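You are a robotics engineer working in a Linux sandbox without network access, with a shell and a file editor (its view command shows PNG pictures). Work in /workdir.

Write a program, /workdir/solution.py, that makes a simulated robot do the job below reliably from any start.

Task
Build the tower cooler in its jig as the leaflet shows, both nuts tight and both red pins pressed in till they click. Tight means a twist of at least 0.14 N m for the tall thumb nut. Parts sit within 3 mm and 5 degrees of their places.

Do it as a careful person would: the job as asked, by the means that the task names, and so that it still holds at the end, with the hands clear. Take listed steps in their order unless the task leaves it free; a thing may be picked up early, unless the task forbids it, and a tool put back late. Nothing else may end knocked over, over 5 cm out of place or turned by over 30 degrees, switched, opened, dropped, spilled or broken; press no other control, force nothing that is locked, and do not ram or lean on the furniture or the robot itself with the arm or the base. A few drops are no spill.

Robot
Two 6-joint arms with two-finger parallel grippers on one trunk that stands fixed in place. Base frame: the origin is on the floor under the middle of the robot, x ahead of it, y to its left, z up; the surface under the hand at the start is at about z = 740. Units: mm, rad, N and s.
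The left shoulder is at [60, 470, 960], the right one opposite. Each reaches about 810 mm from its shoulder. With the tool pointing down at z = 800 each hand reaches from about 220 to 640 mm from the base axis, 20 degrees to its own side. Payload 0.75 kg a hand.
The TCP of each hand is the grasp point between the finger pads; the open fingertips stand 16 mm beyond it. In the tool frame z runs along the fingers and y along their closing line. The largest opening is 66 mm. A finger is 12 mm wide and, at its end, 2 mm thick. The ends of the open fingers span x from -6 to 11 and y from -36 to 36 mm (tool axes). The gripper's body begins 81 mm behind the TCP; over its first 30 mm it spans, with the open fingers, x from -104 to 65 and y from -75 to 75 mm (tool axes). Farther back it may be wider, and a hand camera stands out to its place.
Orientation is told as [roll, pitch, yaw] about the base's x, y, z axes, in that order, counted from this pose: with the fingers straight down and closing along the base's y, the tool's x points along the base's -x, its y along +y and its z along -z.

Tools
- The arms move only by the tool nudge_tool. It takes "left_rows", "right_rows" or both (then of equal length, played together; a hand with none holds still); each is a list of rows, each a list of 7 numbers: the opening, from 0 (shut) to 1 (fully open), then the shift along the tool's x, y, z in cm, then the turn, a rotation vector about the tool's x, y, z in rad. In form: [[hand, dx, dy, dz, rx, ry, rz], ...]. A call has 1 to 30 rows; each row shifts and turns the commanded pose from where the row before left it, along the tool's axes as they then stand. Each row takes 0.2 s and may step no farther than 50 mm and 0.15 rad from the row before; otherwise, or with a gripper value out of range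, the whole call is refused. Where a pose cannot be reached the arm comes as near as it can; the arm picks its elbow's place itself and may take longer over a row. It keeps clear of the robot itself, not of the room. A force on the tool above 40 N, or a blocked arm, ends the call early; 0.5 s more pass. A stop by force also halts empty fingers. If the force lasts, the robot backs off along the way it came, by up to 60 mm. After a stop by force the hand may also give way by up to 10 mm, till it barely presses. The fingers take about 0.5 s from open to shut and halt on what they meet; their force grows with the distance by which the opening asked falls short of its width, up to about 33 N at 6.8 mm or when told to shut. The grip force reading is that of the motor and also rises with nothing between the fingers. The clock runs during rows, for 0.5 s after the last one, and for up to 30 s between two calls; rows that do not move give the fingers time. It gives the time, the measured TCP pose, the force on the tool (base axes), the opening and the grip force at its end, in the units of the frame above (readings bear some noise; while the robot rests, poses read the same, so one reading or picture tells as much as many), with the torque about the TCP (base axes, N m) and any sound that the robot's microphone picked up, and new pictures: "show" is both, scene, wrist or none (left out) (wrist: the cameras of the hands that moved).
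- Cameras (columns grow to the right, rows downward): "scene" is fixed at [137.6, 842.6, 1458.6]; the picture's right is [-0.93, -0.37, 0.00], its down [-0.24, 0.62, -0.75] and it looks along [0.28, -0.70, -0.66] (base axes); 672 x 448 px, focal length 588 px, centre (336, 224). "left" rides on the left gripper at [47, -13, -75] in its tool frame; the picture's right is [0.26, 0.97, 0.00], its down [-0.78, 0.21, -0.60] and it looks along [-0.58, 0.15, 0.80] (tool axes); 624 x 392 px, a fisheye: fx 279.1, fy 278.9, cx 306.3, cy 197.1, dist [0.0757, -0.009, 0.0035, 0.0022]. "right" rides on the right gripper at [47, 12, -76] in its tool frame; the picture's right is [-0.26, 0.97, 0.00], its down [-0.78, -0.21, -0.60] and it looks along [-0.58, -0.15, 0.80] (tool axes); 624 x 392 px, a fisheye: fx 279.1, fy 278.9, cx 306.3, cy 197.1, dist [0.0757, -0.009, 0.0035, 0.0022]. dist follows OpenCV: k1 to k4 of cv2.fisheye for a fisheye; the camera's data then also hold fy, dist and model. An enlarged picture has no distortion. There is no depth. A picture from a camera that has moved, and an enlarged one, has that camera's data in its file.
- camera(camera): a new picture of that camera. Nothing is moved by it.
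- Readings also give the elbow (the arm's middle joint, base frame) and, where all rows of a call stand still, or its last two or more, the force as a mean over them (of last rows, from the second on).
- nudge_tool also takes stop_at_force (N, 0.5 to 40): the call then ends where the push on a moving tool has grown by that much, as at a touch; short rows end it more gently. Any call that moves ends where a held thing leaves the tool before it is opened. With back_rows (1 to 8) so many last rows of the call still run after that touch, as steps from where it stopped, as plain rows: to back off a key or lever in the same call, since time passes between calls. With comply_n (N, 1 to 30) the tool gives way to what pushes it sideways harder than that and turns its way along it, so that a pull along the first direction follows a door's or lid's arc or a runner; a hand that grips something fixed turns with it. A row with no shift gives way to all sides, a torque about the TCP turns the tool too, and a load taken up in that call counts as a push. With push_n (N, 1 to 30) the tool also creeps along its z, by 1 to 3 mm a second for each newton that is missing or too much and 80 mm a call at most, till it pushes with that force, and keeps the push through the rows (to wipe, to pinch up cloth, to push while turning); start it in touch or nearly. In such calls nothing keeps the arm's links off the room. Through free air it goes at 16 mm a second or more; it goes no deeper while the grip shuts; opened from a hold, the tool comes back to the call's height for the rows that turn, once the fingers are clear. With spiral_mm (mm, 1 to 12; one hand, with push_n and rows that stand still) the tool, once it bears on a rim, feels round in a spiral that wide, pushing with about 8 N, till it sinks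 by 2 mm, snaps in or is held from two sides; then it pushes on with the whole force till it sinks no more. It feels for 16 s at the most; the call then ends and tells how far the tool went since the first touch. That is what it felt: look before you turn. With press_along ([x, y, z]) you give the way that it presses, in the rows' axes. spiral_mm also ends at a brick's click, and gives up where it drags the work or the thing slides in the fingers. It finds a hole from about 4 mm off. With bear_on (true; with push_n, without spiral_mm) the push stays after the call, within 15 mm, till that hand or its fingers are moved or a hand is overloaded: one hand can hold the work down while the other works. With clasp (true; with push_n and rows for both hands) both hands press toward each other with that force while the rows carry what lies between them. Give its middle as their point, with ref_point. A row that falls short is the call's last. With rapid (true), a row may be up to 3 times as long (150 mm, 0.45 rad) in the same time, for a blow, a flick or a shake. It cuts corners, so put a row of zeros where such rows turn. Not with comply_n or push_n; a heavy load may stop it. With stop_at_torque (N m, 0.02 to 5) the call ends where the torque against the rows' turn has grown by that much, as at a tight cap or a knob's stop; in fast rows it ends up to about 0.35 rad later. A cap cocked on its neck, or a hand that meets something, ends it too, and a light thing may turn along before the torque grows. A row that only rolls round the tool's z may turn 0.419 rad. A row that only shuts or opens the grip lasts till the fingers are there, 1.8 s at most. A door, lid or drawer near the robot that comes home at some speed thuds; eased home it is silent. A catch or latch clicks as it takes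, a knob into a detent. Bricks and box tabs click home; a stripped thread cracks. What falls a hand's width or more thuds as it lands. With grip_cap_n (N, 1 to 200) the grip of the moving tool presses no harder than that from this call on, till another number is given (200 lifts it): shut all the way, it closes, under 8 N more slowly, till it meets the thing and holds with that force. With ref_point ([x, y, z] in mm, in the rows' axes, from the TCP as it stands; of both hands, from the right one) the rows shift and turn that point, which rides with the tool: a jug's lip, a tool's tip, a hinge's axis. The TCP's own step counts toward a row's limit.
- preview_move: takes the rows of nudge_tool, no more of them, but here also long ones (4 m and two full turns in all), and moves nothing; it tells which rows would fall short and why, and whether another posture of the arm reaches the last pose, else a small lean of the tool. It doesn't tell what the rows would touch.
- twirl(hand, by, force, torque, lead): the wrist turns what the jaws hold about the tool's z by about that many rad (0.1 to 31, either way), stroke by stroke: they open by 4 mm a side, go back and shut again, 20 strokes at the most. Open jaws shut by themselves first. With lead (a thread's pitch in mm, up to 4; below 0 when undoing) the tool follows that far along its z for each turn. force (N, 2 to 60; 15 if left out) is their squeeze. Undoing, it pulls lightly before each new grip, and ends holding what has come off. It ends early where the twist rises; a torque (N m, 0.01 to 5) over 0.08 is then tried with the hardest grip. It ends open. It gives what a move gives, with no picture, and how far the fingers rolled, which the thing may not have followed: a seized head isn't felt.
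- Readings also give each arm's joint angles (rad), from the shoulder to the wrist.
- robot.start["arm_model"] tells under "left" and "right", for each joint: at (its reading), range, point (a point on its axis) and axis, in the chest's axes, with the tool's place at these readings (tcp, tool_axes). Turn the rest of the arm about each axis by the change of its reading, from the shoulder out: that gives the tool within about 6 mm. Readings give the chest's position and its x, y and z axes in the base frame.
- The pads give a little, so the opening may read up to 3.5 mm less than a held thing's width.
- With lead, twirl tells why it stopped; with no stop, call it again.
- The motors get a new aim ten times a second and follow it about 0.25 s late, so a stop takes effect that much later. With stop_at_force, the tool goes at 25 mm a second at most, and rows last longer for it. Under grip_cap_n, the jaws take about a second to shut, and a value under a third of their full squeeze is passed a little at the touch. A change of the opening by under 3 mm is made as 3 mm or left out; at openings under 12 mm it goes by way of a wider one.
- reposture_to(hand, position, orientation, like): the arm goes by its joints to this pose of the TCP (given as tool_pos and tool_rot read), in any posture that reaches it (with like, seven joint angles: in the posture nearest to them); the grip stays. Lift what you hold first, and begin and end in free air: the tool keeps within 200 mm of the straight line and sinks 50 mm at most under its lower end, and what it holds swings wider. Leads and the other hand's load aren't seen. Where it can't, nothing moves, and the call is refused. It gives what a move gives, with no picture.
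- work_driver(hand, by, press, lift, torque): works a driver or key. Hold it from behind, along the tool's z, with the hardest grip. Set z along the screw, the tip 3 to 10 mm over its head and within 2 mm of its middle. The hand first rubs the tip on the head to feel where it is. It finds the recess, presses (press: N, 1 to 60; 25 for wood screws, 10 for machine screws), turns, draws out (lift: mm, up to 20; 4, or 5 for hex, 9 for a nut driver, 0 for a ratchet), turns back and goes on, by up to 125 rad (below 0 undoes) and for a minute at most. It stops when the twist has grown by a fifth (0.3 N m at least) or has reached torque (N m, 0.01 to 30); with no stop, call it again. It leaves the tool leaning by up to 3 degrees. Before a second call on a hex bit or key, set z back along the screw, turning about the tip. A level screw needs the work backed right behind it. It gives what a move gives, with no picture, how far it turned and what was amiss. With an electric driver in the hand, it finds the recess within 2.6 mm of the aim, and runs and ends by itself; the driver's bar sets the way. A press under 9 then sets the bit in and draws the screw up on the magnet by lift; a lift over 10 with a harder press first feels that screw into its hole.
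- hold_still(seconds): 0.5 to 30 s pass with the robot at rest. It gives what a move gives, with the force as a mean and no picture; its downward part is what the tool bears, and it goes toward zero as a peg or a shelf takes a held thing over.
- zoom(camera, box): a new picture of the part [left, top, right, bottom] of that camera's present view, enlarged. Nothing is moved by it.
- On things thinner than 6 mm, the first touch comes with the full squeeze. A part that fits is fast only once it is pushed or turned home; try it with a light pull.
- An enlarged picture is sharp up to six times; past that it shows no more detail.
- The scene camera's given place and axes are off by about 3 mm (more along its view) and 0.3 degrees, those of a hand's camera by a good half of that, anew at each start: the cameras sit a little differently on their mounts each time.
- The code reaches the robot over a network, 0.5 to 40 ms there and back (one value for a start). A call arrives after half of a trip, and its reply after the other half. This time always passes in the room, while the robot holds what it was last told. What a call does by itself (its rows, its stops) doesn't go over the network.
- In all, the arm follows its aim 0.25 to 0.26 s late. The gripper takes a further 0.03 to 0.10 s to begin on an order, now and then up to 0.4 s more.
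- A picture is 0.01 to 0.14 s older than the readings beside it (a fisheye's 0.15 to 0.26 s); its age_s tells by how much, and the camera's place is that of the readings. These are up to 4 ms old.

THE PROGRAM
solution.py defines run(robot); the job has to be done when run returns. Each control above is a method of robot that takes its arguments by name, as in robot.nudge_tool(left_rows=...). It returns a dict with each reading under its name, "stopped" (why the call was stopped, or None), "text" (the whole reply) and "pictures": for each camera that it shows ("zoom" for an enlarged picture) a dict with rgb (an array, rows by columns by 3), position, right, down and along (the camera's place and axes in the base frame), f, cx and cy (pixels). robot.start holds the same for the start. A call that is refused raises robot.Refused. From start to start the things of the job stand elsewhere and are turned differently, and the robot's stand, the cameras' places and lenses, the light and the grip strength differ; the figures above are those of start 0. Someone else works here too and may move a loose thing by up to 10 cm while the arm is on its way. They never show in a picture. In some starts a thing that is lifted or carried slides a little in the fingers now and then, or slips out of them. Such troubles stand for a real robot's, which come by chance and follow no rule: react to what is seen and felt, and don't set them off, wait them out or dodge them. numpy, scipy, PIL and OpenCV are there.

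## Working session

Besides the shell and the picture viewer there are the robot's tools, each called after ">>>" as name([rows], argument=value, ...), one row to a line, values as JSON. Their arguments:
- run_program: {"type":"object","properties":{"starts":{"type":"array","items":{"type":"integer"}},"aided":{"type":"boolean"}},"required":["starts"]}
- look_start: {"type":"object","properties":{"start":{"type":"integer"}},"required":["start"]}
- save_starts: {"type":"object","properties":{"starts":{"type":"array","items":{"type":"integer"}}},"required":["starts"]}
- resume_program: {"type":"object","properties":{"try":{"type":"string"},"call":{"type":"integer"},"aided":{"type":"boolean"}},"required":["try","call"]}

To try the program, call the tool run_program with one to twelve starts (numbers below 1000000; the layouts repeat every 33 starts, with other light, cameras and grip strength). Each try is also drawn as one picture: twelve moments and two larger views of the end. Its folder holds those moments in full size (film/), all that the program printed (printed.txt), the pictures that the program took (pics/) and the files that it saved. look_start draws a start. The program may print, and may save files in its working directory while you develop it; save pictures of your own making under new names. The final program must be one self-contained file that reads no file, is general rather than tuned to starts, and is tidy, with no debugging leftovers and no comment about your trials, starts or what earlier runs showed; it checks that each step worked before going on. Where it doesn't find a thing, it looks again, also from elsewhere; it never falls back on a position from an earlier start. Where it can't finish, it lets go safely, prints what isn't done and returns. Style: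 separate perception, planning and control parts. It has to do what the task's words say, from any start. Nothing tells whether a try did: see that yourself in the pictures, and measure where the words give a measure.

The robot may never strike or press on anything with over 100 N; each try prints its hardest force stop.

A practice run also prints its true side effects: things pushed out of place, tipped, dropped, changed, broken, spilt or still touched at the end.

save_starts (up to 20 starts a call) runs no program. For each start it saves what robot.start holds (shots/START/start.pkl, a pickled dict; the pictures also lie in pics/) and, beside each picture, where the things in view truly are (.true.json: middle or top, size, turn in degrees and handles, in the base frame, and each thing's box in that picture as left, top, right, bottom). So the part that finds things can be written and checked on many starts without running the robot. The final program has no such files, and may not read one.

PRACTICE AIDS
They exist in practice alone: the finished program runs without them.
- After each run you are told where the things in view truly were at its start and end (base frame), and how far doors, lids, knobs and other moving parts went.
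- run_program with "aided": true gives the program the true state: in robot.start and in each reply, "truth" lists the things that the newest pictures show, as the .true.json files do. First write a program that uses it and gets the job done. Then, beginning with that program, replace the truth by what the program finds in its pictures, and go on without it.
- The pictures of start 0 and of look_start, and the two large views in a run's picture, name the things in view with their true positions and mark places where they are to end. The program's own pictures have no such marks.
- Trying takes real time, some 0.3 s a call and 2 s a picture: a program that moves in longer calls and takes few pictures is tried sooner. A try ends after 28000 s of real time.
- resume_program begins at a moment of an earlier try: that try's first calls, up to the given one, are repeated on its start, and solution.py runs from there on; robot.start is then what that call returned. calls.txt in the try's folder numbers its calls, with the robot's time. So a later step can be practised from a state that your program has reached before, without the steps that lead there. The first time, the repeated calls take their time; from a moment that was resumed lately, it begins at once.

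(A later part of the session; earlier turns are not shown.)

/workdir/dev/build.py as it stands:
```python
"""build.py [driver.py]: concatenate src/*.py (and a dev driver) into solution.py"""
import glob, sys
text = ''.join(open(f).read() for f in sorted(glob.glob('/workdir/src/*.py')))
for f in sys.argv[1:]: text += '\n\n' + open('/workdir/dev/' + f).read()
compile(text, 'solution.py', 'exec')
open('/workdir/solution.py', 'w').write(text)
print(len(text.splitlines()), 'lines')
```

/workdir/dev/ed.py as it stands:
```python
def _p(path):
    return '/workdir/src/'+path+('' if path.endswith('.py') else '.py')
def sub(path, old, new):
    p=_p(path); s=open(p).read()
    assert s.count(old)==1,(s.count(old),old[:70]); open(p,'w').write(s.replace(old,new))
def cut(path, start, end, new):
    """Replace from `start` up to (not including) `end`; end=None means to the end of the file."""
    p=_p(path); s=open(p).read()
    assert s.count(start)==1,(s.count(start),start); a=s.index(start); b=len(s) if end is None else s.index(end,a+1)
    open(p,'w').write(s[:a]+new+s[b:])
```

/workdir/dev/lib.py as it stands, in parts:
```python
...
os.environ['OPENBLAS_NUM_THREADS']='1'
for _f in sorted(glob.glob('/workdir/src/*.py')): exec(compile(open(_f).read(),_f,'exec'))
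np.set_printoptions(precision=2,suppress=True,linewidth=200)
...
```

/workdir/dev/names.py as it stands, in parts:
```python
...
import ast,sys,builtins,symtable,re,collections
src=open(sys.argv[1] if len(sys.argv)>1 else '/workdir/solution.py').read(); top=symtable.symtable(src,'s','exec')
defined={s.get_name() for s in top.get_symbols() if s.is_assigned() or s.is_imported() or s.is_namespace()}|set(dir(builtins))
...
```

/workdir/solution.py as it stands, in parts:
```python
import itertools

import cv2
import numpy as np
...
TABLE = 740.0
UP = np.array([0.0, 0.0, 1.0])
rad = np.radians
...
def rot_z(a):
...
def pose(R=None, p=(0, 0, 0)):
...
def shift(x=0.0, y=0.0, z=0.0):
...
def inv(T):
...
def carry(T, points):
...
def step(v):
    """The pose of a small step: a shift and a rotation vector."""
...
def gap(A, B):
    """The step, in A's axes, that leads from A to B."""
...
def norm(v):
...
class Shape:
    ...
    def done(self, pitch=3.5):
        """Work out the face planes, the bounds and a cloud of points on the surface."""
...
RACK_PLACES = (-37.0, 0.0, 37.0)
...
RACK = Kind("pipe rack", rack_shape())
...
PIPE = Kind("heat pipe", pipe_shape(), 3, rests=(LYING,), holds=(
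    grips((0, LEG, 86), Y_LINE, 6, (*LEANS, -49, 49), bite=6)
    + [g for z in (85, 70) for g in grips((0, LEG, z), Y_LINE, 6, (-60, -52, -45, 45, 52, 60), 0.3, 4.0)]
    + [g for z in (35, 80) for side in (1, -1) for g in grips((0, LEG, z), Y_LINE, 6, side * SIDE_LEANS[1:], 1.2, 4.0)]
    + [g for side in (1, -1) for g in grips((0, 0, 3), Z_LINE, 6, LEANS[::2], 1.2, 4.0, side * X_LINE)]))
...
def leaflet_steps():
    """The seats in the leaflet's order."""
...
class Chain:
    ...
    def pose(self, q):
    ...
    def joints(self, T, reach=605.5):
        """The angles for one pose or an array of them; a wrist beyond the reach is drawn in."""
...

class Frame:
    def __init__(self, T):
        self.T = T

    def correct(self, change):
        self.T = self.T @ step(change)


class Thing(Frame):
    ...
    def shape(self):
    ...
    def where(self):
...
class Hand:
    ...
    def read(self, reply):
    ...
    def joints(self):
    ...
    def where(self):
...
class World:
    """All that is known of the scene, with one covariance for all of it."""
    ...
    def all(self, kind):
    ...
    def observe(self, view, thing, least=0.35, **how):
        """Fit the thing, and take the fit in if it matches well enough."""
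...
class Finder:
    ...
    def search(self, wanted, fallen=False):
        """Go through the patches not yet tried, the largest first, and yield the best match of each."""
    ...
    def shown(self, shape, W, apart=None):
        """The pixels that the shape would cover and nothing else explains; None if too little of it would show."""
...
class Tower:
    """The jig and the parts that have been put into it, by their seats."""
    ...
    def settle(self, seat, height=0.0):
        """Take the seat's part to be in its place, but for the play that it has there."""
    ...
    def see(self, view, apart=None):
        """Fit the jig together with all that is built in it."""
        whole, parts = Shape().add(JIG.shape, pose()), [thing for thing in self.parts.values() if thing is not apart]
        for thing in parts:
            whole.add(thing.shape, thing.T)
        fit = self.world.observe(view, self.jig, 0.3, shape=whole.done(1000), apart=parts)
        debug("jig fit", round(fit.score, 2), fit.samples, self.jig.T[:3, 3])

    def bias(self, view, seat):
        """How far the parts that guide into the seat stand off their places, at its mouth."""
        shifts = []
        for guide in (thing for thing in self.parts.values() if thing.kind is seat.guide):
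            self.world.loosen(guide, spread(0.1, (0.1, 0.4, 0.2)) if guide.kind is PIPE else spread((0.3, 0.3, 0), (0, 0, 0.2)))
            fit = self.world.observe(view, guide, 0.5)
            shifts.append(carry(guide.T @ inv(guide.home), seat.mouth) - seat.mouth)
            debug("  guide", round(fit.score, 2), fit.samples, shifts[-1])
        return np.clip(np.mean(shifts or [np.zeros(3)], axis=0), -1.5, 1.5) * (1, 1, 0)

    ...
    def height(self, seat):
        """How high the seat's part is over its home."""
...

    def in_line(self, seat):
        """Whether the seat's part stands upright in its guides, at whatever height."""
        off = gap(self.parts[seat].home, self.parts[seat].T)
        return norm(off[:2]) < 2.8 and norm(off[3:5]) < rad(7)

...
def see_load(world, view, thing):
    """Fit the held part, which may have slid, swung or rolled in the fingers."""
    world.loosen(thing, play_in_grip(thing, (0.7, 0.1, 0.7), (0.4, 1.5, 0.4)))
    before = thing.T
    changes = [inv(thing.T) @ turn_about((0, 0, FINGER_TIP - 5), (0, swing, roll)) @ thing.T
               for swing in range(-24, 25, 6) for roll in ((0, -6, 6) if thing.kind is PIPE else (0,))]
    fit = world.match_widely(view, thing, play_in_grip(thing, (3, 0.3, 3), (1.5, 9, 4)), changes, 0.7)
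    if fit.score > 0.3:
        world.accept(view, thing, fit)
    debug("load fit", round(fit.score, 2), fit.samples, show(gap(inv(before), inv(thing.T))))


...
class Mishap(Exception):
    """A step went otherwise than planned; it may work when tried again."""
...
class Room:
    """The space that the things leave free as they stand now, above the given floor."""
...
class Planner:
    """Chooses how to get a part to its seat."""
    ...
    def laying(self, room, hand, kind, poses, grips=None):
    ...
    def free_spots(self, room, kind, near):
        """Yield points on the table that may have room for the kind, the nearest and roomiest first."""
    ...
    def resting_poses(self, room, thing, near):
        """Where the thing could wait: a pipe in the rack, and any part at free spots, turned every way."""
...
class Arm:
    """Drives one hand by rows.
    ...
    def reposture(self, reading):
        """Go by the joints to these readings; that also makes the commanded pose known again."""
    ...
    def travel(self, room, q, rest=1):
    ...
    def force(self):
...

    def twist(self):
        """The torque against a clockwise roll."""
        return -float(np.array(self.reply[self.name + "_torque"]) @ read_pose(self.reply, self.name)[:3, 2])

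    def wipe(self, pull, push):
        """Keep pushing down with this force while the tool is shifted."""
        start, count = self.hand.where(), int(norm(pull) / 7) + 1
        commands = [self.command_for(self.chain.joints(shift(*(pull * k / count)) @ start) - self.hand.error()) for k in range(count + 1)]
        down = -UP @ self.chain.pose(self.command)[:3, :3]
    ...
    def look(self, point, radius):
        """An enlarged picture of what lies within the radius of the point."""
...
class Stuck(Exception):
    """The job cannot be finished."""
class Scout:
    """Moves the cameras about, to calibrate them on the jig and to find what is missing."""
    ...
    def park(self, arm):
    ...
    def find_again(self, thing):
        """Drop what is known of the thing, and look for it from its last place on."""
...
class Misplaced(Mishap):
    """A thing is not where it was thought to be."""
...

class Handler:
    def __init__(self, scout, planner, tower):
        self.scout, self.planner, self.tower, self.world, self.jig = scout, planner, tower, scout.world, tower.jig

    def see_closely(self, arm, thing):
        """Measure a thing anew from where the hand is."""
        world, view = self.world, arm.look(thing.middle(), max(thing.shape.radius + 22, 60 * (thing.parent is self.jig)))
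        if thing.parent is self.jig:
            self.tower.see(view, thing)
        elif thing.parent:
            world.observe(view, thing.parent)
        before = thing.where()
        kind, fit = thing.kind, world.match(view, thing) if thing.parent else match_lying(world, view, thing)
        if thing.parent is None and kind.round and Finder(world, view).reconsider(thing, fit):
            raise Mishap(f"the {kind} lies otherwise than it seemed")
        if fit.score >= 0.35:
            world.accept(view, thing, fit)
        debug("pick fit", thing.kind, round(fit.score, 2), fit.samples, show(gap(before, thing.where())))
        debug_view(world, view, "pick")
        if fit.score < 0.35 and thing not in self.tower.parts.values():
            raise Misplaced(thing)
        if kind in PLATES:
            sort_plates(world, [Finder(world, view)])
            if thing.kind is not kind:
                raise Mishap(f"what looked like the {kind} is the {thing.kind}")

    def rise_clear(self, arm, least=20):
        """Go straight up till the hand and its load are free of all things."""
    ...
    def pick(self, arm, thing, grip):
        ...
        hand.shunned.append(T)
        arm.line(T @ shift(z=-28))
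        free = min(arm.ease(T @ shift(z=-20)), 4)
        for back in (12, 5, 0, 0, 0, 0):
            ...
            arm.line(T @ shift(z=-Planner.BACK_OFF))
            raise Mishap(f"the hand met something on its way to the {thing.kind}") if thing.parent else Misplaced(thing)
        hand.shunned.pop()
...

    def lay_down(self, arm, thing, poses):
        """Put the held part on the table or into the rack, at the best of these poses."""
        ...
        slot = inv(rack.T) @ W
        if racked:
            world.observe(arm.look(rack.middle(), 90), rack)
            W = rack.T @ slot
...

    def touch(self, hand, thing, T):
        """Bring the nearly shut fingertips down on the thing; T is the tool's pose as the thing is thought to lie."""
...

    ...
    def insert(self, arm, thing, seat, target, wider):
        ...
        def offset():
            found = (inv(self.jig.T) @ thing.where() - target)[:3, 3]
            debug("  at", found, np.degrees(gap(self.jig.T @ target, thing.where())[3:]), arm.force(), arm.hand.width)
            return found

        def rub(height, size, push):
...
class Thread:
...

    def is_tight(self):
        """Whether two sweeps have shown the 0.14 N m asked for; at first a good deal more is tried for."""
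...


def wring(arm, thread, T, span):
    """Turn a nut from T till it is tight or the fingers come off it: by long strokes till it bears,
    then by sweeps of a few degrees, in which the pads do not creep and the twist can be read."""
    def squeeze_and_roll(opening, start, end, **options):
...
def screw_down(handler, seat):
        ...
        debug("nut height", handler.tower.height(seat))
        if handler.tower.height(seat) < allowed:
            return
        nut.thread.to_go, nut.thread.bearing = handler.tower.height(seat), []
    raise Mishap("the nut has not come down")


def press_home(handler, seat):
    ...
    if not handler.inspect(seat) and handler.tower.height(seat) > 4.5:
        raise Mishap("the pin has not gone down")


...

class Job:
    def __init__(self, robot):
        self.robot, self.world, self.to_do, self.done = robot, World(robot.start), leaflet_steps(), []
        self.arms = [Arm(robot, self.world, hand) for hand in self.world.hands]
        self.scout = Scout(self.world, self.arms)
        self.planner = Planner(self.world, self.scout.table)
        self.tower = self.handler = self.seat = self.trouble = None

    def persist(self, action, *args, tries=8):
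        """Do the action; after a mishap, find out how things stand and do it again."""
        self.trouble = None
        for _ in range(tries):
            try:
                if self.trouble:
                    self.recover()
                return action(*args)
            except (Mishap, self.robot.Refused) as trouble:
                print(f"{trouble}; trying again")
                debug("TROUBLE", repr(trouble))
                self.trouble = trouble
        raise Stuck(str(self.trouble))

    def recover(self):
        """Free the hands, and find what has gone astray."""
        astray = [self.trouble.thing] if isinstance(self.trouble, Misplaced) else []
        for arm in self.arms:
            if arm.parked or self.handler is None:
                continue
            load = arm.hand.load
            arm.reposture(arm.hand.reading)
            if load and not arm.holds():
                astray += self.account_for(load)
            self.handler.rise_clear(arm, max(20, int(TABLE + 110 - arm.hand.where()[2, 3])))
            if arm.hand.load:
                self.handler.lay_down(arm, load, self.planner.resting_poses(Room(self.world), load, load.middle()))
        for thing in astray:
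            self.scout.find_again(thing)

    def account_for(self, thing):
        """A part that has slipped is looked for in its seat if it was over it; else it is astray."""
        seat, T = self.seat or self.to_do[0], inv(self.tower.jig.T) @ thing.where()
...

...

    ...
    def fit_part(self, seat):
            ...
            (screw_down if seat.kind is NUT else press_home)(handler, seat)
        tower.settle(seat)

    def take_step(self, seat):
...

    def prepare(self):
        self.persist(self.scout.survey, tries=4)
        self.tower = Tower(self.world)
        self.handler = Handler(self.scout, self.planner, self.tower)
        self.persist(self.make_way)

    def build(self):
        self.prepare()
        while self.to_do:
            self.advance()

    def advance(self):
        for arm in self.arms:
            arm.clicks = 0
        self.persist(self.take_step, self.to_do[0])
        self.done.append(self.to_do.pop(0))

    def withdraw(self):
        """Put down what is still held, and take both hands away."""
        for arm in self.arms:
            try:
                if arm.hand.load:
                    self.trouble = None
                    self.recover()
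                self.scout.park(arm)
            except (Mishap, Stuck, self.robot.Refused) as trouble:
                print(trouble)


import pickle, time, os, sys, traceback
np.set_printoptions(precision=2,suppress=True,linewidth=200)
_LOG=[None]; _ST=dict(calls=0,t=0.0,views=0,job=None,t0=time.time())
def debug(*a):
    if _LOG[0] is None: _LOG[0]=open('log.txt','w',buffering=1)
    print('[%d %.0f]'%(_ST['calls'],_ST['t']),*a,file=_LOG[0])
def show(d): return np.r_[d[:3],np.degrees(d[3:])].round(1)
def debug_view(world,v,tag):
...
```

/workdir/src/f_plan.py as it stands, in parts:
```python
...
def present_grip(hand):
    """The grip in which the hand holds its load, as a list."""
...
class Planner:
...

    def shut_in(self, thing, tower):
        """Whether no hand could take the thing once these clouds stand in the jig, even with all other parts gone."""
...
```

```bash
cd /workdir; cat > /tmp/e.py <<'E'
from ed import *
sub('a_geometry','import itertools\n\nimport cv2','''"""Builds the tower cooler in its jig, in the leaflet's order.

Perception fits models of the parts to the edges in the hand cameras' pictures, and one Kalman filter keeps the
things' poses together with the errors of the arms' readings. Planning chooses hands, grips, viewpoints and routes
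that keep clear of all that is known. Control moves the soft arms by sight and by feel. The job checks each step
before the next one; after a mishap it finds out how things stand and does the step again.
"""

import itertools

import cv2''')
sub('e_world','class Frame:\n','class Frame:\n    """A pose that the filter corrects."""\n\n')
sub('i_handle','class Handler:\n','class Handler:\n    """Does single moves with the parts, each measured from close by."""\n\n')
sub('f_plan','    def shut_in(self','''    def leaving_poses(self, room, thing):
        """Where a held thing could be left just as it leans now: at free spots, on the table or a little over it."""
        W, middle = thing.where(), thing.middle()
        W = shift(-middle[0], -middle[1], -carry(W, thing.shape.corners)[:, 2].min()) @ W
        spots = itertools.islice(self.free_spots(room, thing.kind, middle), 5)
        ways = itertools.product(spots, rad(np.arange(0, 360, 45)), (0, 8))
        return [pose(rot_z(yaw), spot + height * UP) @ W for spot, yaw, height in ways]

    def shut_in(self''')
cut('i_handle','    def lay_down(self','        if racked:\n','''    def lay_down(self, arm, thing, *choices):
        """Put the held part on the table or into the rack, at the best pose of the first list that has one in reach."""
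        world, hand, room = self.world, arm.hand, Room(self.world)
        see_load(world, arm.look(thing.middle(), thing.shape.radius + 20), thing)
        holds = (self.planner.laying(room, hand, thing.kind, poses, present_grip(hand)) for poses in choices if poses)
        W = next((W for W in map(self.hold_for, holds) if W is not None), None)
        if W is None:
            raise Mishap(f"the {thing.kind} cannot be put down as it is held")
        rack = world.all(RACK)[0]
        slot = inv(rack.T) @ W
        racked = thing.kind is PIPE and norm(slot[:2, 3]) < max(RACK_PLACES) + 1
        arm.travel(room, arm.chain.joints(shift(z=45 if racked else 25) @ W @ inv(thing.T)))
''')
sub('i_handle','''    def touch(self''','''    def put_aside(self, arm):
        """Lay the load down near by: in one of its rests if the grip allows, else as it is held."""
        planner, room, thing = self.planner, Room(self.world), arm.hand.load
        rests = planner.resting_poses(room, thing, thing.middle())
        self.lay_down(arm, thing, rests, planner.leaving_poses(room, thing))

    def touch(self''')
sub('i_handle','''            raise Mishap(f"the hand met something on its way to the {thing.kind}") if thing.parent else Misplaced(thing)''',
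'''            if thing.parent:
                raise Mishap(f"the hand met something on its way to the {thing.kind}")
            raise Misplaced(thing)''')
sub('i_handle','        before = thing.where()\n        kind, fit','        before = thing.where()  # dev\n        kind, fit')
sub('i_handle','''            found = (inv(self.jig.T) @ thing.where() - target)[:3, 3]
            debug("  at", found, np.degrees(gap(self.jig.T @ target, thing.where())[3:]), arm.force(), arm.hand.width)
            return found
''','''            debug("  at", (inv(self.jig.T) @ thing.where() - target)[:3, 3], np.degrees(gap(self.jig.T @ target, thing.where())[3:]), arm.force(), arm.hand.width)
            return (inv(self.jig.T) @ thing.where() - target)[:3, 3]
''')
sub('e_y_tower','    before = thing.T\n','    before = thing.T  # dev\n')
sub('e_y_tower','''        fit = self.world.observe(view, self.jig, 0.3,''','''        _fit = self.world.observe(view, self.jig, 0.3,''')
sub('e_y_tower','''debug("jig fit", round(fit.score, 2), fit.samples''','''debug("jig fit", round(_fit.score, 2), _fit.samples''')
sub('e_y_tower','''            fit = self.world.observe(view, guide, 0.5)''','''            _fit = self.world.observe(view, guide, 0.5)''')
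sub('e_y_tower','''debug("  guide", round(fit.score, 2), fit.samples''','''debug("  guide", round(_fit.score, 2), _fit.samples''')
sub('e_y_tower','''    def in_line(self''','''    def miss(self, seat):
        """How far the seat's part was last seen from its home, in mm and in degrees."""
        off = gap(self.parts[seat].home, self.parts[seat].T)
        return norm(off[:3]), np.degrees(norm(off[3:]))

    def in_line(self''')
cut('j_fasten','    def is_tight','\n\ndef wring','''    def twist(self):
        """The twist that two sweeps have shown."""
        return sorted(self.bearing)[-2] if len(self.bearing) > 1 else 0.0

    def is_tight(self):
        """Whether the twist is over the 0.14 N m asked for; at first a good deal more is tried for."""
        return self.twist() >= np.interp(len(self.bearing), (2, 14, 50), (0.22, 0.17, 0.145))
''')
sub('j_fasten','''        if handler.tower.height(seat) < allowed:
            return''','''        if handler.tower.height(seat) < allowed:
            print(f"the nut is tight, with a twist of {nut.thread.twist():.2f} N m")
            return''')
sub('j_fasten','''        raise Mishap("the pin has not gone down")''','''        raise Mishap("the pin has not gone down")
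    print("the pin has clicked")''')
cut('k_job','class Job:','    def account_for','''class Job:
    """Takes the leaflet's steps one after the other."""

    def __init__(self, robot):
        self.robot, self.world, self.to_do, self.done = robot, World(robot.start), leaflet_steps(), []
        self.arms = [Arm(robot, self.world, hand) for hand in self.world.hands]
        self.scout = Scout(self.world, self.arms)
        self.planner = Planner(self.world, self.scout.table)
        self.tower = self.handler = self.seat = self.trouble = None

    def mishaps(self):
        """What is worth another try; that includes a picture which leaves a fit without an answer."""
        return Mishap, self.robot.Refused, ArithmeticError, ValueError, cv2.error

    def persist(self, action, *args, tries=10):
        """Do the action; after a mishap, find out how things stand and do it again."""
        self.trouble = None
        for _ in range(tries):
            try:
                if self.trouble:
                    self.recover()
                return action(*args)
            except self.mishaps() as trouble:
                print(f"{trouble}; trying again")
                debug("TROUBLE", repr(trouble), "" if isinstance(trouble, Mishap) else traceback.format_exc())
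                self.trouble = trouble
        raise Stuck(str(self.trouble))

    def recover(self):
        """Free the hands, and find what has gone astray."""
        astray = [self.trouble.thing] if isinstance(self.trouble, Misplaced) else []
        for arm in self.arms:
            astray += self.free(arm)
        for thing in astray:
            self.scout.find_again(thing)

    def free(self, arm):
        """Lift the hand clear and put its load down; gives a list of what it has lost."""
        if arm.parked or self.handler is None:
            return []
        arm.reposture(arm.hand.reading)
        lost = self.account_for(arm.hand.load) if arm.hand.load and not arm.holds() else []
        self.handler.rise_clear(arm, max(20, int(TABLE + 110 - arm.hand.where()[2, 3])))
        if arm.hand.load:
            self.handler.put_aside(arm)
        return lost

''')
sub('k_job','''        tower.settle(seat)
''','''        print("the {} is in its place, within {:.1f} mm and {:.1f} degrees".format(seat.kind, *tower.miss(seat)))
        tower.settle(seat)
''')
cut('k_job','    def prepare',None,'''    def prepare(self):
        """Calibrate the hands, find all things, and move those that the tower would shut in."""
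        self.persist(self.scout.survey, tries=4)
        self.tower = Tower(self.world)
        self.handler = Handler(self.scout, self.planner, self.tower)
        self.persist(self.make_way)

    def advance(self):
        """Take the next step."""
        for arm in self.arms:
            arm.clicks = 0
        self.persist(self.take_step, self.to_do[0])
        self.done.append(self.to_do.pop(0))

    def withdraw(self):
        """Put down what is still held, and take both hands away."""
        for arm, again in itertools.product(self.arms, range(3)):
            try:
                if again or self.to_do:
                    self.free(arm)
                self.scout.park(arm)
            except self.mishaps() as trouble:
                print(trouble)


def run(robot):
    job = Job(robot)
    try:
        job.prepare()
        while job.to_do:
            job.advance()
    except Exception as trouble:
        print(f"Giving up: {trouble}")
    job.withdraw()
    print("Not done: " + ", ".join(seat.kind.name for seat in job.to_do) if job.to_do else "The cooler is built.")
''')
E
cd dev; PYTHONPATH=. python3 /tmp/e.py
cat > final.py <<'E'
"""final.py [out]: src/*.py without the dev lines -> solution.py"""
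import glob, re, sys
text = ''.join(open(f).read() for f in sorted(glob.glob('/workdir/src/*.py')))
lines = [l.replace('_fit = ', '') for l in text.split('\n') if not re.search(r'\bdebug(_view|_arm)?\(|# dev$', l)]
text = '\n'.join(lines)
assert 'debug' not in text and '_fit' not in text.replace('edges_fit', '')
compile(text, 'solution.py', 'exec')
open(sys.argv[1] if len(sys.argv) > 1 else '/workdir/solution.py', 'w').write(text)
print(len(text.splitlines()), 'lines; longest', max(map(len, lines)))
E
python3 final.py; python3 names.py; cd ..; awk 'length>120' solution.py; cat dev/t20.py | head -30
```

```text
3043 lines; longest 120
once: ['__repr__']
attr? ['append', 'min']
"""t20.py a b | i,j,k: dry runs on synthetic layouts"""
import sys; sys.path.insert(0,'/workdir/dev')
from t18 import *
L=pickle.load(open('/tmp/L.pkl','rb'))
if not os.path.exists('/tmp/pool.pkl'):
    pool={}
    for p in L.values():
        for t in load_ck(p).world.things:
            if t.parent is None and t.kind in PARTS: pool.setdefault('plate' if t.kind in PLATES else 'other',[]).append(t.middle()[:2])
    pickle.dump(pool,open('/tmp/pool.pkl','wb'))
pool=pickle.load(open('/tmp/pool.pkl','rb'))
def synth(i):
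    rng=np.random.default_rng(i); job=load_ck(L[i%20]); w=job.world
    parts=[t for t in w.things if t.parent is None and t.kind in PARTS]
    for t in parts: w.forget(t)
    parts=[Thing(k,pose()) for k in PARTS if k is not PIPE for _ in range(k.count)]
    for t in parts:
        kind=t.kind; room=Room(w); rest=kind.rests[0]
        for _ in range(2000):
            P=pool['plate' if kind in PLATES else 'other']; xy=P[rng.integers(len(P))]+rng.normal(0,35,2)
            R=rot_z(rng.uniform(0,7)); W=pose(R,np.r_[xy,TABLE]-R@(carry(rest,kind.shape.middle)*(1,1,0)))@rest
            if min(norm(xy-(60,470)),norm(xy-(60,-470)))<712 and xy[0]>228 and room.distance(kind.shape,W,25,40)>18 and job.scout.table.carries(carry(W,kind.shape.corners)): break
        w.put(t,W,on_table(W,1,1))
    return job
if __name__=='__main__':
    for i in (range(int(sys.argv[1]),int(sys.argv[2])) if len(sys.argv)>2 else map(int,sys.argv[1].split(','))):
        job=synth(i); print(i,job.tower.jig.T[:2,3].round(),dry(job),flush=True)
```

```bash
cd /workdir; cp solution.py v/final_a.py; python3 dev/build.py x_dbg.py x_run1.py; python3 dev/names.py; cd dev; timeout 500 python3 t20.py 3,8
```

```text
3191 lines
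once: ['__getattr__', '__repr__', 'persistent_id', 'persistent_load', 'reducer_override']
attr? ['append', 'min']
3 [409.  99.] |r......r............. 5s
8 [ 515. -154.] |.........r.r.r.r.g(alu 680,289 by -57,15)r.....r. 9s
```

>>> run_program(starts=[8,41,49,35,37,42,36,38,39,43,44,51])

```text
start 8: the program ran to its end; ended at 1996 s after 1233 calls; force stops 1, the hardest at 40 N; side effects: none; picture: runs/031_start8/film.png
truly, at the start (base frame, mm): grooved base middle [428.0, -306.0, 755.0], turned 55.0 degrees; u-shaped heat pipe middle [543.0, -350.0, 799.0], turned -90.0 degrees; u-shaped heat pipe middle [581.0, -350.0, 799.0], turned -90.0 degrees; u-shaped heat pipe middle [617.0, -350.0, 799.0], turned -90.0 degrees; clamp bridge middle [322.0, -191.0, 758.0], turned -180.0 degrees; copper fin pack middle [677.0, -117.0, 744.0], turned -87.0 degrees; copper fin pack middle [356.0, -52.0, 744.0], turned -73.0 degrees; aluminium fin pack middle [318.0, 155.0, 744.0], turned 96.0 degrees; aluminium fin pack middle [457.0, 278.0, 744.0], turned 32.0 degrees; aluminium fin pack middle [410.0, 147.0, 744.0], turned -75.0 degrees; aluminium fin pack middle [509.0, 143.0, 744.0], turned 82.0 degrees; aluminium fin pack middle [543.0, 11.0, 744.0], turned 91.0 degrees; top cover middle [625.0, 110.0, 748.0], turned 101.0 degrees; clip-on fan middle [385.0, -416.0, 781.0], turned 3.0 degrees; clip-on fan middle [396.0, -598.0, 781.0], turned 47.0 degrees; tall thumb nut middle [475.0, -29.0, 751.0], turned -126.0 degrees
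truly, at the end (base frame, mm): grooved base middle [510.0, -150.0, 763.0], turned 89.0 degrees; u-shaped heat pipe middle [510.0, -150.0, 811.0], turned -90.0 degrees; u-shaped heat pipe middle [494.0, -150.0, 811.0], turned 90.0 degrees; u-shaped heat pipe middle [526.0, -150.0, 811.0], turned -90.0 degrees; clamp bridge middle [510.0, -150.0, 770.0], turned -90.0 degrees; copper fin pack middle [510.0, -151.0, 843.0], turned -90.0 degrees; copper fin pack middle [510.0, -151.0, 792.0], turned -90.0 degrees; aluminium fin pack middle [510.0, -150.0, 818.0], turned 90.0 degrees; aluminium fin pack middle [510.0, -151.0, 835.0], turned 90.0 degrees; aluminium fin pack middle [510.0, -151.0, 826.0], turned -90.0 degrees; aluminium fin pack middle [510.0, -150.0, 801.0], turned 90.0 degrees; aluminium fin pack middle [510.0, -150.0, 809.0], turned -90.0 degrees; top cover middle [510.0, -151.0, 856.0], turned 90.0 degrees; clip-on fan middle [485.0, -151.0, 837.0], turned -90.0 degrees; clip-on fan middle [537.0, -151.0, 840.0], turned 90.0 degrees; tall thumb nut middle [566.0, -151.0, 784.0], turned 180.0 degrees
the right arm was stopped: stopped in row 18 (right hand): the force on the tool passed its limit at 40 N (the readings are from after the stop); the commanded pose is now the measured one; trying again
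the right arm was stopped: out of reach; trying again
the base is in its place, within 0.4 mm and 0.3 degrees
the heat pipe is in its place, within 0.5 mm and 0.9 degrees
the heat pipe is in its place, within 0.8 mm and 0.5 degrees
the heat pipe is in its place, within 0.9 mm and 0.7 degrees
the heat pipe is in its place, within 1.4 mm and 1.3 degrees
the heat pipe is in its place, within 0.6 mm and 0.3 degrees
the heat pipe is in its place, within 0.4 mm and 0.6 degrees
the bridge is in its place, within 0.5 mm and 1.2 degrees
the thumb nut slipped out of the right hand; trying again
the bridge is in its place, within 1.3 mm and 1.3 degrees
the nut is tight, with a twist of 0.31 N m
the thumb nut is in its place, within 0.2 mm and 1.1 degrees
the thumb nut is not where it was; trying again
the nut is tight, with a twist of 0.29 N m
the thumb nut is in its place, within 0.8 mm and 1.9 degrees
the copper pack is in its place, within 0.6 mm and 0.5 degrees
what looked like the copper pack is the aluminium pack; trying again
the copper pack is in its place, within 0.7 mm and 0.2 degrees
the copper pack is in its place, within 1.1 mm and 0.4 degrees
the aluminium pack is in its place, within 0.9 mm and 0.4 degrees
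the aluminium pack is in its place, within 0.6 mm and 0.3 degrees
the aluminium pack is in its place, within 0.7 mm and 0.3 degrees
the aluminium pack is in its place, within 1.1 mm and 0.2 degrees
the aluminium pack is not where it was; trying again
the aluminium pack is in its place, within 1.1 mm and 0.4 degrees
the aluminium pack slipped out of the left hand; trying again
the aluminium pack is in its place, within 1.0 mm and 0.1 degrees
the aluminium pack is in its place, within 0.5 mm and 0.3 degrees
the cover is in its place, within 0.5 mm and 0.4 degrees
the fan is in its place, within 1.6 mm and 1.6 degrees
the fan is in its place, within 2.6 mm and 1.7 degrees
the fan is in its place, within 2.1 mm and 0.7 degrees
the pin has clicked
the red pin is in its place, within 0.3 mm and 0.5 degrees
the fan is in its place, within 1.8 mm and 0.7 degrees
the pin has clicked
the red pin is in its place, within 0.5 mm and 4.7 degrees

start 41: the program ran to its end; ended at 1097 s after 624 calls; force stops 2, the hardest at 40 N; side effects: none; picture: runs/031_start41/film.png
truly, at the start (base frame, mm): grooved base middle [428.0, -306.0, 755.0], turned 55.0 degrees; u-shaped heat pipe middle [543.0, -350.0, 799.0], turned -90.0 degrees; u-shaped heat pipe middle [581.0, -350.0, 799.0], turned -90.0 degrees; u-shaped heat pipe middle [617.0, -350.0, 799.0], turned -90.0 degrees; clamp bridge middle [322.0, -191.0, 758.0], turned -180.0 degrees; copper fin pack middle [677.0, -117.0, 744.0], turned -87.0 degrees; copper fin pack middle [356.0, -52.0, 744.0], turned -73.0 degrees; aluminium fin pack middle [318.0, 155.0, 744.0], turned 96.0 degrees; aluminium fin pack middle [457.0, 278.0, 744.0], turned 32.0 degrees; aluminium fin pack middle [410.0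, 147.0, 744.0], turned -75.0 degrees; aluminium fin pack middle [509.0, 143.0, 744.0], turned 82.0 degrees; aluminium fin pack middle [543.0, 11.0, 744.0], turned 91.0 degrees; top cover middle [625.0, 110.0, 748.0], turned 101.0 degrees; clip-on fan middle [385.0, -416.0, 781.0], turned 3.0 degrees; clip-on fan middle [396.0, -598.0, 781.0], turned 47.0 degrees; tall thumb nut middle [475.0, -29.0, 751.0], turned -126.0 degrees
truly, at the end (base frame, mm): grooved base middle [510.0, -150.0, 763.0], turned 89.0 degrees; u-shaped heat pipe middle [494.0, -150.0, 811.0], turned 90.0 degrees; u-shaped heat pipe middle [526.0, -150.0, 811.0], turned -90.0 degrees; u-shaped heat pipe middle [510.0, -150.0, 811.0], turned 90.0 degrees; clamp bridge middle [510.0, -150.0, 770.0], turned 90.0 degrees; copper fin pack middle [638.0, -45.0, 744.0], turned -86.0 degrees; copper fin pack middle [356.0, -52.0, 744.0], turned -73.0 degrees; aluminium fin pack middle [318.0, 155.0, 744.0], turned 96.0 degrees; aluminium fin pack middle [457.0, 278.0, 744.0], turned 32.0 degrees; aluminium fin pack middle [410.0, 147.0, 744.0], turned -75.0 degrees; aluminium fin pack middle [509.0, 143.0, 744.0], turned 82.0 degrees; aluminium fin pack middle [543.0, 11.0, 744.0], turned 91.0 degrees; top cover middle [625.0, 110.0, 748.0], turned 101.0 degrees; clip-on fan middle [385.0, -416.0, 781.0], turned 3.0 degrees; clip-on fan middle [396.0, -598.0, 781.0], turned 47.0 degrees; tall thumb nut middle [566.0, -151.0, 784.0], turned -81.0 degrees
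the right arm was stopped: stopped in row 17 (right hand): the force on the tool passed its limit at 40 N (the readings are from after the stop); the commanded pose is now the measured one; trying again
the right arm was stopped: stopped in row 22 (right hand): the force on the tool passed its limit at 40 N (the readings are from after the stop); the commanded pose is now the measured one; trying again
the right arm was stopped: out of reach; trying again
the copper pack is not where it was; trying again
the base is in its place, within 0.3 mm and 0.7 degrees
the heat pipe is in its place, within 1.8 mm and 0.7 degrees
the heat pipe is in its place, within 0.3 mm and 1.2 degrees
the heat pipe is in its place, within 0.7 mm and 0.9 degrees
the heat pipe is in its place, within 1.6 mm and 1.5 degrees
the heat pipe is in its place, within 1.1 mm and 1.1 degrees
the heat pipe is in its place, within 1.1 mm and 0.8 degrees
the bridge is in its place, within 0.7 mm and 0.8 degrees
the nut is tight, with a twist of 0.25 N m
the thumb nut is in its place, within 0.4 mm and 0.3 degrees
the thumb nut is not where it was; trying again
Stuck('the thumb nut could not be brought within reach') at step 6

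start 49: the program ran to its end; ended at 1663 s after 1311 calls; force stops 0; side effects: none; picture: runs/031_start49/film.png
truly, at the start (base frame, mm): grooved base middle [377.0, -148.0, 755.0], turned -25.0 degrees; u-shaped heat pipe middle [543.0, -200.0, 799.0], turned -90.0 degrees; u-shaped heat pipe middle [581.0, -200.0, 799.0], turned -90.0 degrees; u-shaped heat pipe middle [617.0, -200.0, 799.0], turned -90.0 degrees; clamp bridge middle [406.0, 19.0, 758.0], turned -3.0 degrees; copper fin pack middle [596.0, 316.0, 744.0], turned 86.0 degrees; copper fin pack middle [341.0, 206.0, 744.0], turned -164.0 degrees; aluminium fin pack middle [342.0, 52.0, 744.0], turned 96.0 degrees; aluminium fin pack middle [620.0, 120.0, 744.0], turned 105.0 degrees; aluminium fin pack middle [699.0, 381.0, 744.0], turned 161.0 degrees; aluminium fin pack middle [528.0, 192.0, 744.0], turned -94.0 degrees; aluminium fin pack middle [443.0, 191.0, 744.0], turned 74.0 degrees; top cover middle [407.0, 360.0, 748.0], turned -179.0 degrees; clip-on fan middle [459.0, -280.0, 781.0], turned 115.0 degrees; clip-on fan middle [475.0, -376.0, 781.0], turned -47.0 degrees; tall thumb nut middle [361.0, -511.0, 751.0], turned -17.0 degrees
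truly, at the end (base frame, mm): grooved base middle [510.0, 0.0, 763.0], turned -90.0 degrees; u-shaped heat pipe middle [527.0, 0.0, 811.0], turned -90.0 degrees; u-shaped heat pipe middle [495.0, 0.0, 811.0], turned -90.0 degrees; u-shaped heat pipe middle [511.0, 0.0, 811.0], turned -90.0 degrees; clamp bridge middle [510.0, 0.0, 770.0], turned -90.0 degrees; copper fin pack middle [511.0, 0.0, 801.0], turned 90.0 degrees; copper fin pack middle [511.0, 0.0, 792.0], turned -90.0 degrees; aluminium fin pack middle [511.0, 0.0, 826.0], turned 90.0 degrees; aluminium fin pack middle [512.0, 0.0, 844.0], turned 90.0 degrees; aluminium fin pack middle [511.0, 0.0, 835.0], turned 90.0 degrees; aluminium fin pack middle [511.0, 0.0, 818.0], turned -90.0 degrees; aluminium fin pack middle [511.0, 0.0, 809.0], turned -90.0 degrees; top cover middle [512.0, 0.0, 856.0], turned -90.0 degrees; clip-on fan middle [536.0, 0.0, 837.0], turned 90.0 degrees; clip-on fan middle [487.0, -1.0, 837.0], turned -90.0 degrees; tall thumb nut middle [454.0, 0.0, 784.0], turned 57.0 degrees
the base is in its place, within 0.3 mm and 0.7 degrees
the heat pipe is in its place, within 0.8 mm and 0.6 degrees
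the heat pipe is in its place, within 0.3 mm and 0.7 degrees
the heat pipe is in its place, within 0.4 mm and 0.9 degrees
the heat pipe is in its place, within 0.4 mm and 0.5 degrees
the heat pipe is in its place, within 0.5 mm and 1.0 degrees
the heat pipe is in its place, within 0.4 mm and 1.4 degrees
the bridge is in its place, within 0.9 mm and 0.6 degrees
the thumb nut slipped out of the right hand; trying again
the bridge is in its place, within 0.7 mm and 1.3 degrees
the nut is tight, with a twist of 0.23 N m
the thumb nut is in its place, within 0.9 mm and 3.4 degrees
the nut has not become tight; trying again
the nut is tight, with a twist of 0.23 N m
the thumb nut is in its place, within 0.3 mm and 2.8 degrees
the copper pack slipped out of the left hand; trying again
the copper pack is in its place, within 0.6 mm and 0.6 degrees
the copper pack is in its place, within 0.7 mm and 0.5 degrees
the aluminium pack slipped out of the left hand; trying again
the copper pack is in its place, within 0.2 mm and 0.4 degrees
the aluminium pack is in its place, within 1.1 mm and 0.6 degrees
the aluminium pack is in its place, within 0.9 mm and 0.3 degrees
the aluminium pack is in its place, within 0.9 mm and 0.4 degrees
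the aluminium pack is in its place, within 0.3 mm and 0.4 degrees
the aluminium pack is in its place, within 1.2 mm and 0.4 degrees
the cover is in its place, within 1.4 mm and 0.3 degrees
the fan is in its place, within 0.7 mm and 1.4 degrees
the fan is in its place, within 1.4 mm and 0.7 degrees
the fan is in its place, within 1.4 mm and 1.7 degrees
the pin has not clicked; trying again
the pin has not clicked; trying again
the pin has clicked
the red pin is in its place, within 1.0 mm and 3.1 degrees
the fan is in its place, within 0.9 mm and 0.2 degrees
the pin has not clicked; trying again
the pin has clicked
the red pin is in its place, within 1.4 mm and 3.3 degrees

start 35: the program ran to its end; ended at 1266 s after 923 calls; force stops 0; side effects: none; picture: runs/031_start35/film.png
truly, at the start (base frame, mm): grooved base middle [338.0, -171.0, 755.0], turned -3.0 degrees; u-shaped heat pipe middle [493.0, -250.0, 799.0], turned -90.0 degrees; u-shaped heat pipe middle [531.0, -250.0, 799.0], turned -90.0 degrees; u-shaped heat pipe middle [567.0, -250.0, 799.0], turned -90.0 degrees; clamp bridge middle [390.0, -285.0, 758.0], turned -89.0 degrees; copper fin pack middle [485.0, 380.0, 744.0], turned 174.0 degrees; copper fin pack middle [299.0, 70.0, 744.0], turned -83.0 degrees; aluminium fin pack middle [336.0, 239.0, 744.0], turned 143.0 degrees; aluminium fin pack middle [301.0, -30.0, 744.0], turned -173.0 degrees; aluminium fin pack middle [482.0, 263.0, 744.0], turned 35.0 degrees; aluminium fin pack middle [378.0, 123.0, 744.0], turned 99.0 degrees; aluminium fin pack middle [610.0, -47.0, 744.0], turned -104.0 degrees; top cover middle [599.0, 92.0, 748.0], turned -35.0 degrees; clip-on fan middle [430.0, -360.0, 781.0],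 turned -5.0 degrees; clip-on fan middle [752.0, -409.0, 781.0], turned 141.0 degrees; tall thumb nut middle [317.0, -433.0, 751.0], turned -31.0 degrees
truly, at the end (base frame, mm): grooved base middle [460.0, -50.0, 763.0], turned 90.0 degrees; u-shaped heat pipe middle [477.0, -50.0, 811.0], turned 90.0 degrees; u-shaped heat pipe middle [445.0, -50.0, 811.0], turned -90.0 degrees; u-shaped heat pipe middle [461.0, -50.0, 811.0], turned -90.0 degrees; clamp bridge middle [460.0, -50.0, 770.0], turned 90.0 degrees; copper fin pack middle [460.0, -50.0, 801.0], turned -90.0 degrees; copper fin pack middle [460.0, -50.0, 792.0], turned -90.0 degrees; aluminium fin pack middle [461.0, -50.0, 818.0], turned -90.0 degrees; aluminium fin pack middle [460.0, -50.0, 809.0], turned 90.0 degrees; aluminium fin pack middle [461.0, -50.0, 826.0], turned 90.0 degrees; aluminium fin pack middle [461.0, -50.0, 835.0], turned 90.0 degrees; aluminium fin pack middle [461.0, -50.0, 844.0], turned -90.0 degrees; top cover middle [461.0, -50.0, 856.0], turned -90.0 degrees; clip-on fan middle [485.0, -50.0, 837.0], turned 90.0 degrees; clip-on fan middle [437.0, -51.0, 837.0], turned -90.0 degrees; tall thumb nut middle [516.0, -50.0, 784.0], turned -80.0 degrees
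the base slipped out of the right hand; trying again
the base is in its place, within 0.5 mm and 0.4 degrees
the heat pipe is in its place, within 0.8 mm and 0.7 degrees
the heat pipe is in its place, within 1.7 mm and 0.5 degrees
the heat pipe is in its place, within 1.4 mm and 0.6 degrees
the heat pipe is in its place, within 1.2 mm and 1.3 degrees
the heat pipe is in its place, within 2.4 mm and 1.1 degrees
the heat pipe is in its place, within 1.8 mm and 0.6 degrees
the bridge is in its place, within 0.7 mm and 1.3 degrees
the nut is tight, with a twist of 0.22 N m
the thumb nut is in its place, within 1.0 mm and 3.1 degrees
the nut is tight, with a twist of 0.25 N m
the thumb nut is in its place, within 0.3 mm and 3.2 degrees
the copper pack is in its place, within 0.8 mm and 0.5 degrees
the copper pack slipped out of the left hand; trying again
the copper pack is in its place, within 0.5 mm and 0.4 degrees
the copper pack is in its place, within 1.2 mm and 0.6 degrees
the aluminium pack is in its place, within 0.9 mm and 0.4 degrees
the aluminium pack is in its place, within 1.0 mm and 0.2 degrees
the aluminium pack is in its place, within 0.8 mm and 0.3 degrees
the aluminium pack is in its place, within 1.4 mm and 0.2 degrees
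the aluminium pack slipped out of the right hand; trying again
the aluminium pack is in its place, within 1.7 mm and 0.1 degrees
the aluminium pack is in its place, within 1.0 mm and 0.0 degrees
the cover is in its place, within 0.8 mm and 0.3 degrees
the fan is in its place, within 1.4 mm and 0.9 degrees
the fan is in its place, within 2.2 mm and 1.4 degrees
the fan is in its place, within 1.3 mm and 1.1 degrees
the pin has clicked
the red pin is in its place, within 1.7 mm and 3.3 degrees
the fan is in its place, within 1.0 mm and 0.9 degrees
the pin has clicked
the red pin is in its place, within 1.1 mm and 3.5 degrees

start 37: the program ran to its end; ended at 1280 s after 990 calls; force stops 0; side effects: none; picture: runs/031_start37/film.png
truly, at the start (base frame, mm): grooved base middle [296.0, -24.0, 755.0], turned -116.0 degrees; u-shaped heat pipe middle [493.0, -300.0, 799.0], turned -90.0 degrees; u-shaped heat pipe middle [531.0, -300.0, 799.0], turned -90.0 degrees; u-shaped heat pipe middle [567.0, -300.0, 799.0], turned -90.0 degrees; clamp bridge middle [442.0, -453.0, 758.0], turned 10.0 degrees; copper fin pack middle [481.0, 276.0, 744.0], turned 154.0 degrees; copper fin pack middle [284.0, 115.0, 744.0], turned -77.0 degrees; aluminium fin pack middle [381.0, 136.0, 744.0], turned 97.0 degrees; aluminium fin pack middle [505.0, 169.0, 744.0], turned -80.0 degrees; aluminium fin pack middle [347.0, 328.0, 744.0], turned -93.0 degrees; aluminium fin pack middle [328.0, -167.0, 744.0], turned -161.0 degrees; aluminium fin pack middle [553.0, 53.0, 744.0], turned 167.0 degrees; top cover middle [666.0, 290.0, 748.0], turned -36.0 degrees; clip-on fan middle [373.0, -275.0, 781.0], turned -39.0 degrees; clip-on fan middle [684.0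, -487.0, 781.0], turned -165.0 degrees; tall thumb nut middle [373.0, -401.0, 751.0], turned -131.0 degrees
truly, at the end (base frame, mm): grooved base middle [460.0, -100.0, 763.0], turned 90.0 degrees; u-shaped heat pipe middle [475.0, -100.0, 811.0], turned -90.0 degrees; clamp bridge middle [460.0, -99.0, 770.0], turned 90.0 degrees; copper fin pack middle [459.0, -99.0, 801.0], turned -90.0 degrees; copper fin pack middle [460.0, -100.0, 792.0], turned -90.0 degrees; aluminium fin pack middle [459.0, -99.0, 818.0], turned 90.0 degrees; aluminium fin pack middle [459.0, -100.0, 844.0], turned -90.0 degrees; aluminium fin pack middle [459.0, -99.0, 826.0], turned 90.0 degrees; aluminium fin pack middle [459.0, -99.0, 809.0], turned -90.0 degrees; aluminium fin pack middle [459.0, -99.0, 835.0], turned 90.0 degrees; top cover middle [459.0, -100.0, 856.0], turned -90.0 degrees; clip-on fan middle [483.0, -100.0, 837.0], turned 90.0 degrees; clip-on fan middle [435.0, -101.0, 837.0], turned -90.0 degrees; tall thumb nut middle [516.0, -100.0, 784.0], turned -111.0 degrees; tall thumb nut middle [404.0, -100.0, 784.0], turned 109.0 degrees; push pin middle [476.0, -100.0, 862.0], turned 120.0 degrees
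the base is in its place, within 0.8 mm and 0.5 degrees
the heat pipe is in its place, within 0.7 mm and 0.9 degrees
the heat pipe is in its place, within 0.7 mm and 0.8 degrees
the heat pipe is in its place, within 0.7 mm and 1.1 degrees
the heat pipe is in its place, within 2.0 mm and 0.8 degrees
the heat pipe is in its place, within 0.6 mm and 0.6 degrees
the heat pipe is in its place, within 0.8 mm and 1.1 degrees
the bridge is in its place, within 0.8 mm and 1.4 degrees
the thumb nut is not where it was; trying again
the bridge is in its place, within 0.5 mm and 0.8 degrees
the thumb nut is not where it was; trying again
the bridge is in its place, within 0.9 mm and 0.8 degrees
the thumb nut would not go into its seat; trying again
the bridge is in its place, within 1.0 mm and 1.1 degrees
the nut is tight, with a twist of 0.22 N m
the thumb nut is in its place, within 0.7 mm and 3.0 degrees
the nut is tight, with a twist of 0.21 N m
the thumb nut is in its place, within 1.0 mm and 2.3 degrees
the copper pack is in its place, within 0.8 mm and 0.3 degrees
the copper pack is in its place, within 0.8 mm and 1.2 degrees
the aluminium pack is in its place, within 0.9 mm and 0.6 degrees
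the aluminium pack is in its place, within 1.4 mm and 0.1 degrees
the aluminium pack is in its place, within 1.1 mm and 0.3 degrees
the aluminium pack is in its place, within 1.0 mm and 0.3 degrees
the aluminium pack is in its place, within 1.3 mm and 0.2 degrees
the cover is in its place, within 1.3 mm and 0.2 degrees
the fan is in its place, within 1.1 mm and 0.5 degrees
the fan is in its place, within 1.0 mm and 1.0 degrees
the fan is in its place, within 1.7 mm and 1.2 degrees
the pin has clicked
the red pin is in its place, within 1.0 mm and 2.9 degrees
the fan is in its place, within 1.2 mm and 2.0 degrees
the pin has clicked
the red pin is in its place, within 0.9 mm and 2.5 degrees

start 42: the program ran to its end; ended at 1181 s after 920 calls; force stops 0; side effects: none; picture: runs/031_start42/film.png
truly, at the start (base frame, mm): grooved base middle [297.0, -179.0, 755.0], turned -60.0 degrees; u-shaped heat pipe middle [443.0, -250.0, 799.0], turned -90.0 degrees; u-shaped heat pipe middle [481.0, -250.0, 799.0], turned -90.0 degrees; u-shaped heat pipe middle [517.0, -250.0, 799.0], turned -90.0 degrees; clamp bridge middle [404.0, -391.0, 758.0], turned 52.0 degrees; copper fin pack middle [587.0, 220.0, 744.0], turned 112.0 degrees; copper fin pack middle [335.0, 85.0, 744.0], turned 133.0 degrees; aluminium fin pack middle [234.0, 323.0, 744.0], turned -7.0 degrees; aluminium fin pack middle [233.0, 237.0, 744.0], turned 179.0 degrees; aluminium fin pack middle [456.0, 375.0, 744.0], turned -98.0 degrees; aluminium fin pack middle [379.0, 210.0, 744.0], turned -69.0 degrees; aluminium fin pack middle [521.0, 59.0, 744.0], turned -16.0 degrees; top cover middle [482.0, 193.0, 748.0], turned 78.0 degrees; clip-on fan middle [663.0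, -456.0, 781.0], turned -141.0 degrees; clip-on fan middle [581.0, -442.0, 781.0], turned -107.0 degrees; tall thumb nut middle [232.0, -8.0, 751.0], turned 87.0 degrees
truly, at the end (base frame, mm): grooved base middle [410.0, -50.0, 763.0], turned 89.0 degrees; u-shaped heat pipe middle [393.0, -50.0, 811.0], turned 90.0 degrees; u-shaped heat pipe middle [425.0, -50.0, 811.0], turned -90.0 degrees; u-shaped heat pipe middle [409.0, -50.0, 811.0], turned -90.0 degrees; clamp bridge middle [410.0, -50.0, 770.0], turned -91.0 degrees; copper fin pack middle [410.0, -50.0, 792.0], turned 90.0 degrees; copper fin pack middle [410.0, -50.0, 801.0], turned 90.0 degrees; aluminium fin pack middle [409.0, -50.0, 818.0], turned 90.0 degrees; aluminium fin pack middle [409.0, -50.0, 826.0], turned -90.0 degrees; aluminium fin pack middle [409.0, -50.0, 835.0], turned 90.0 degrees; aluminium fin pack middle [410.0, -50.0, 809.0], turned 90.0 degrees; aluminium fin pack middle [409.0, -50.0, 844.0], turned -90.0 degrees; top cover middle [408.0, -50.0, 856.0], turned -90.0 degrees; clip-on fan middle [433.0, -50.0, 837.0], turned 90.0 degrees; clip-on fan middle [384.0, -50.0, 837.0], turned -90.0 degrees; tall thumb nut middle [354.0, -49.0, 784.0], turned 171.0 degrees
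the base is in its place, within 0.3 mm and 0.4 degrees
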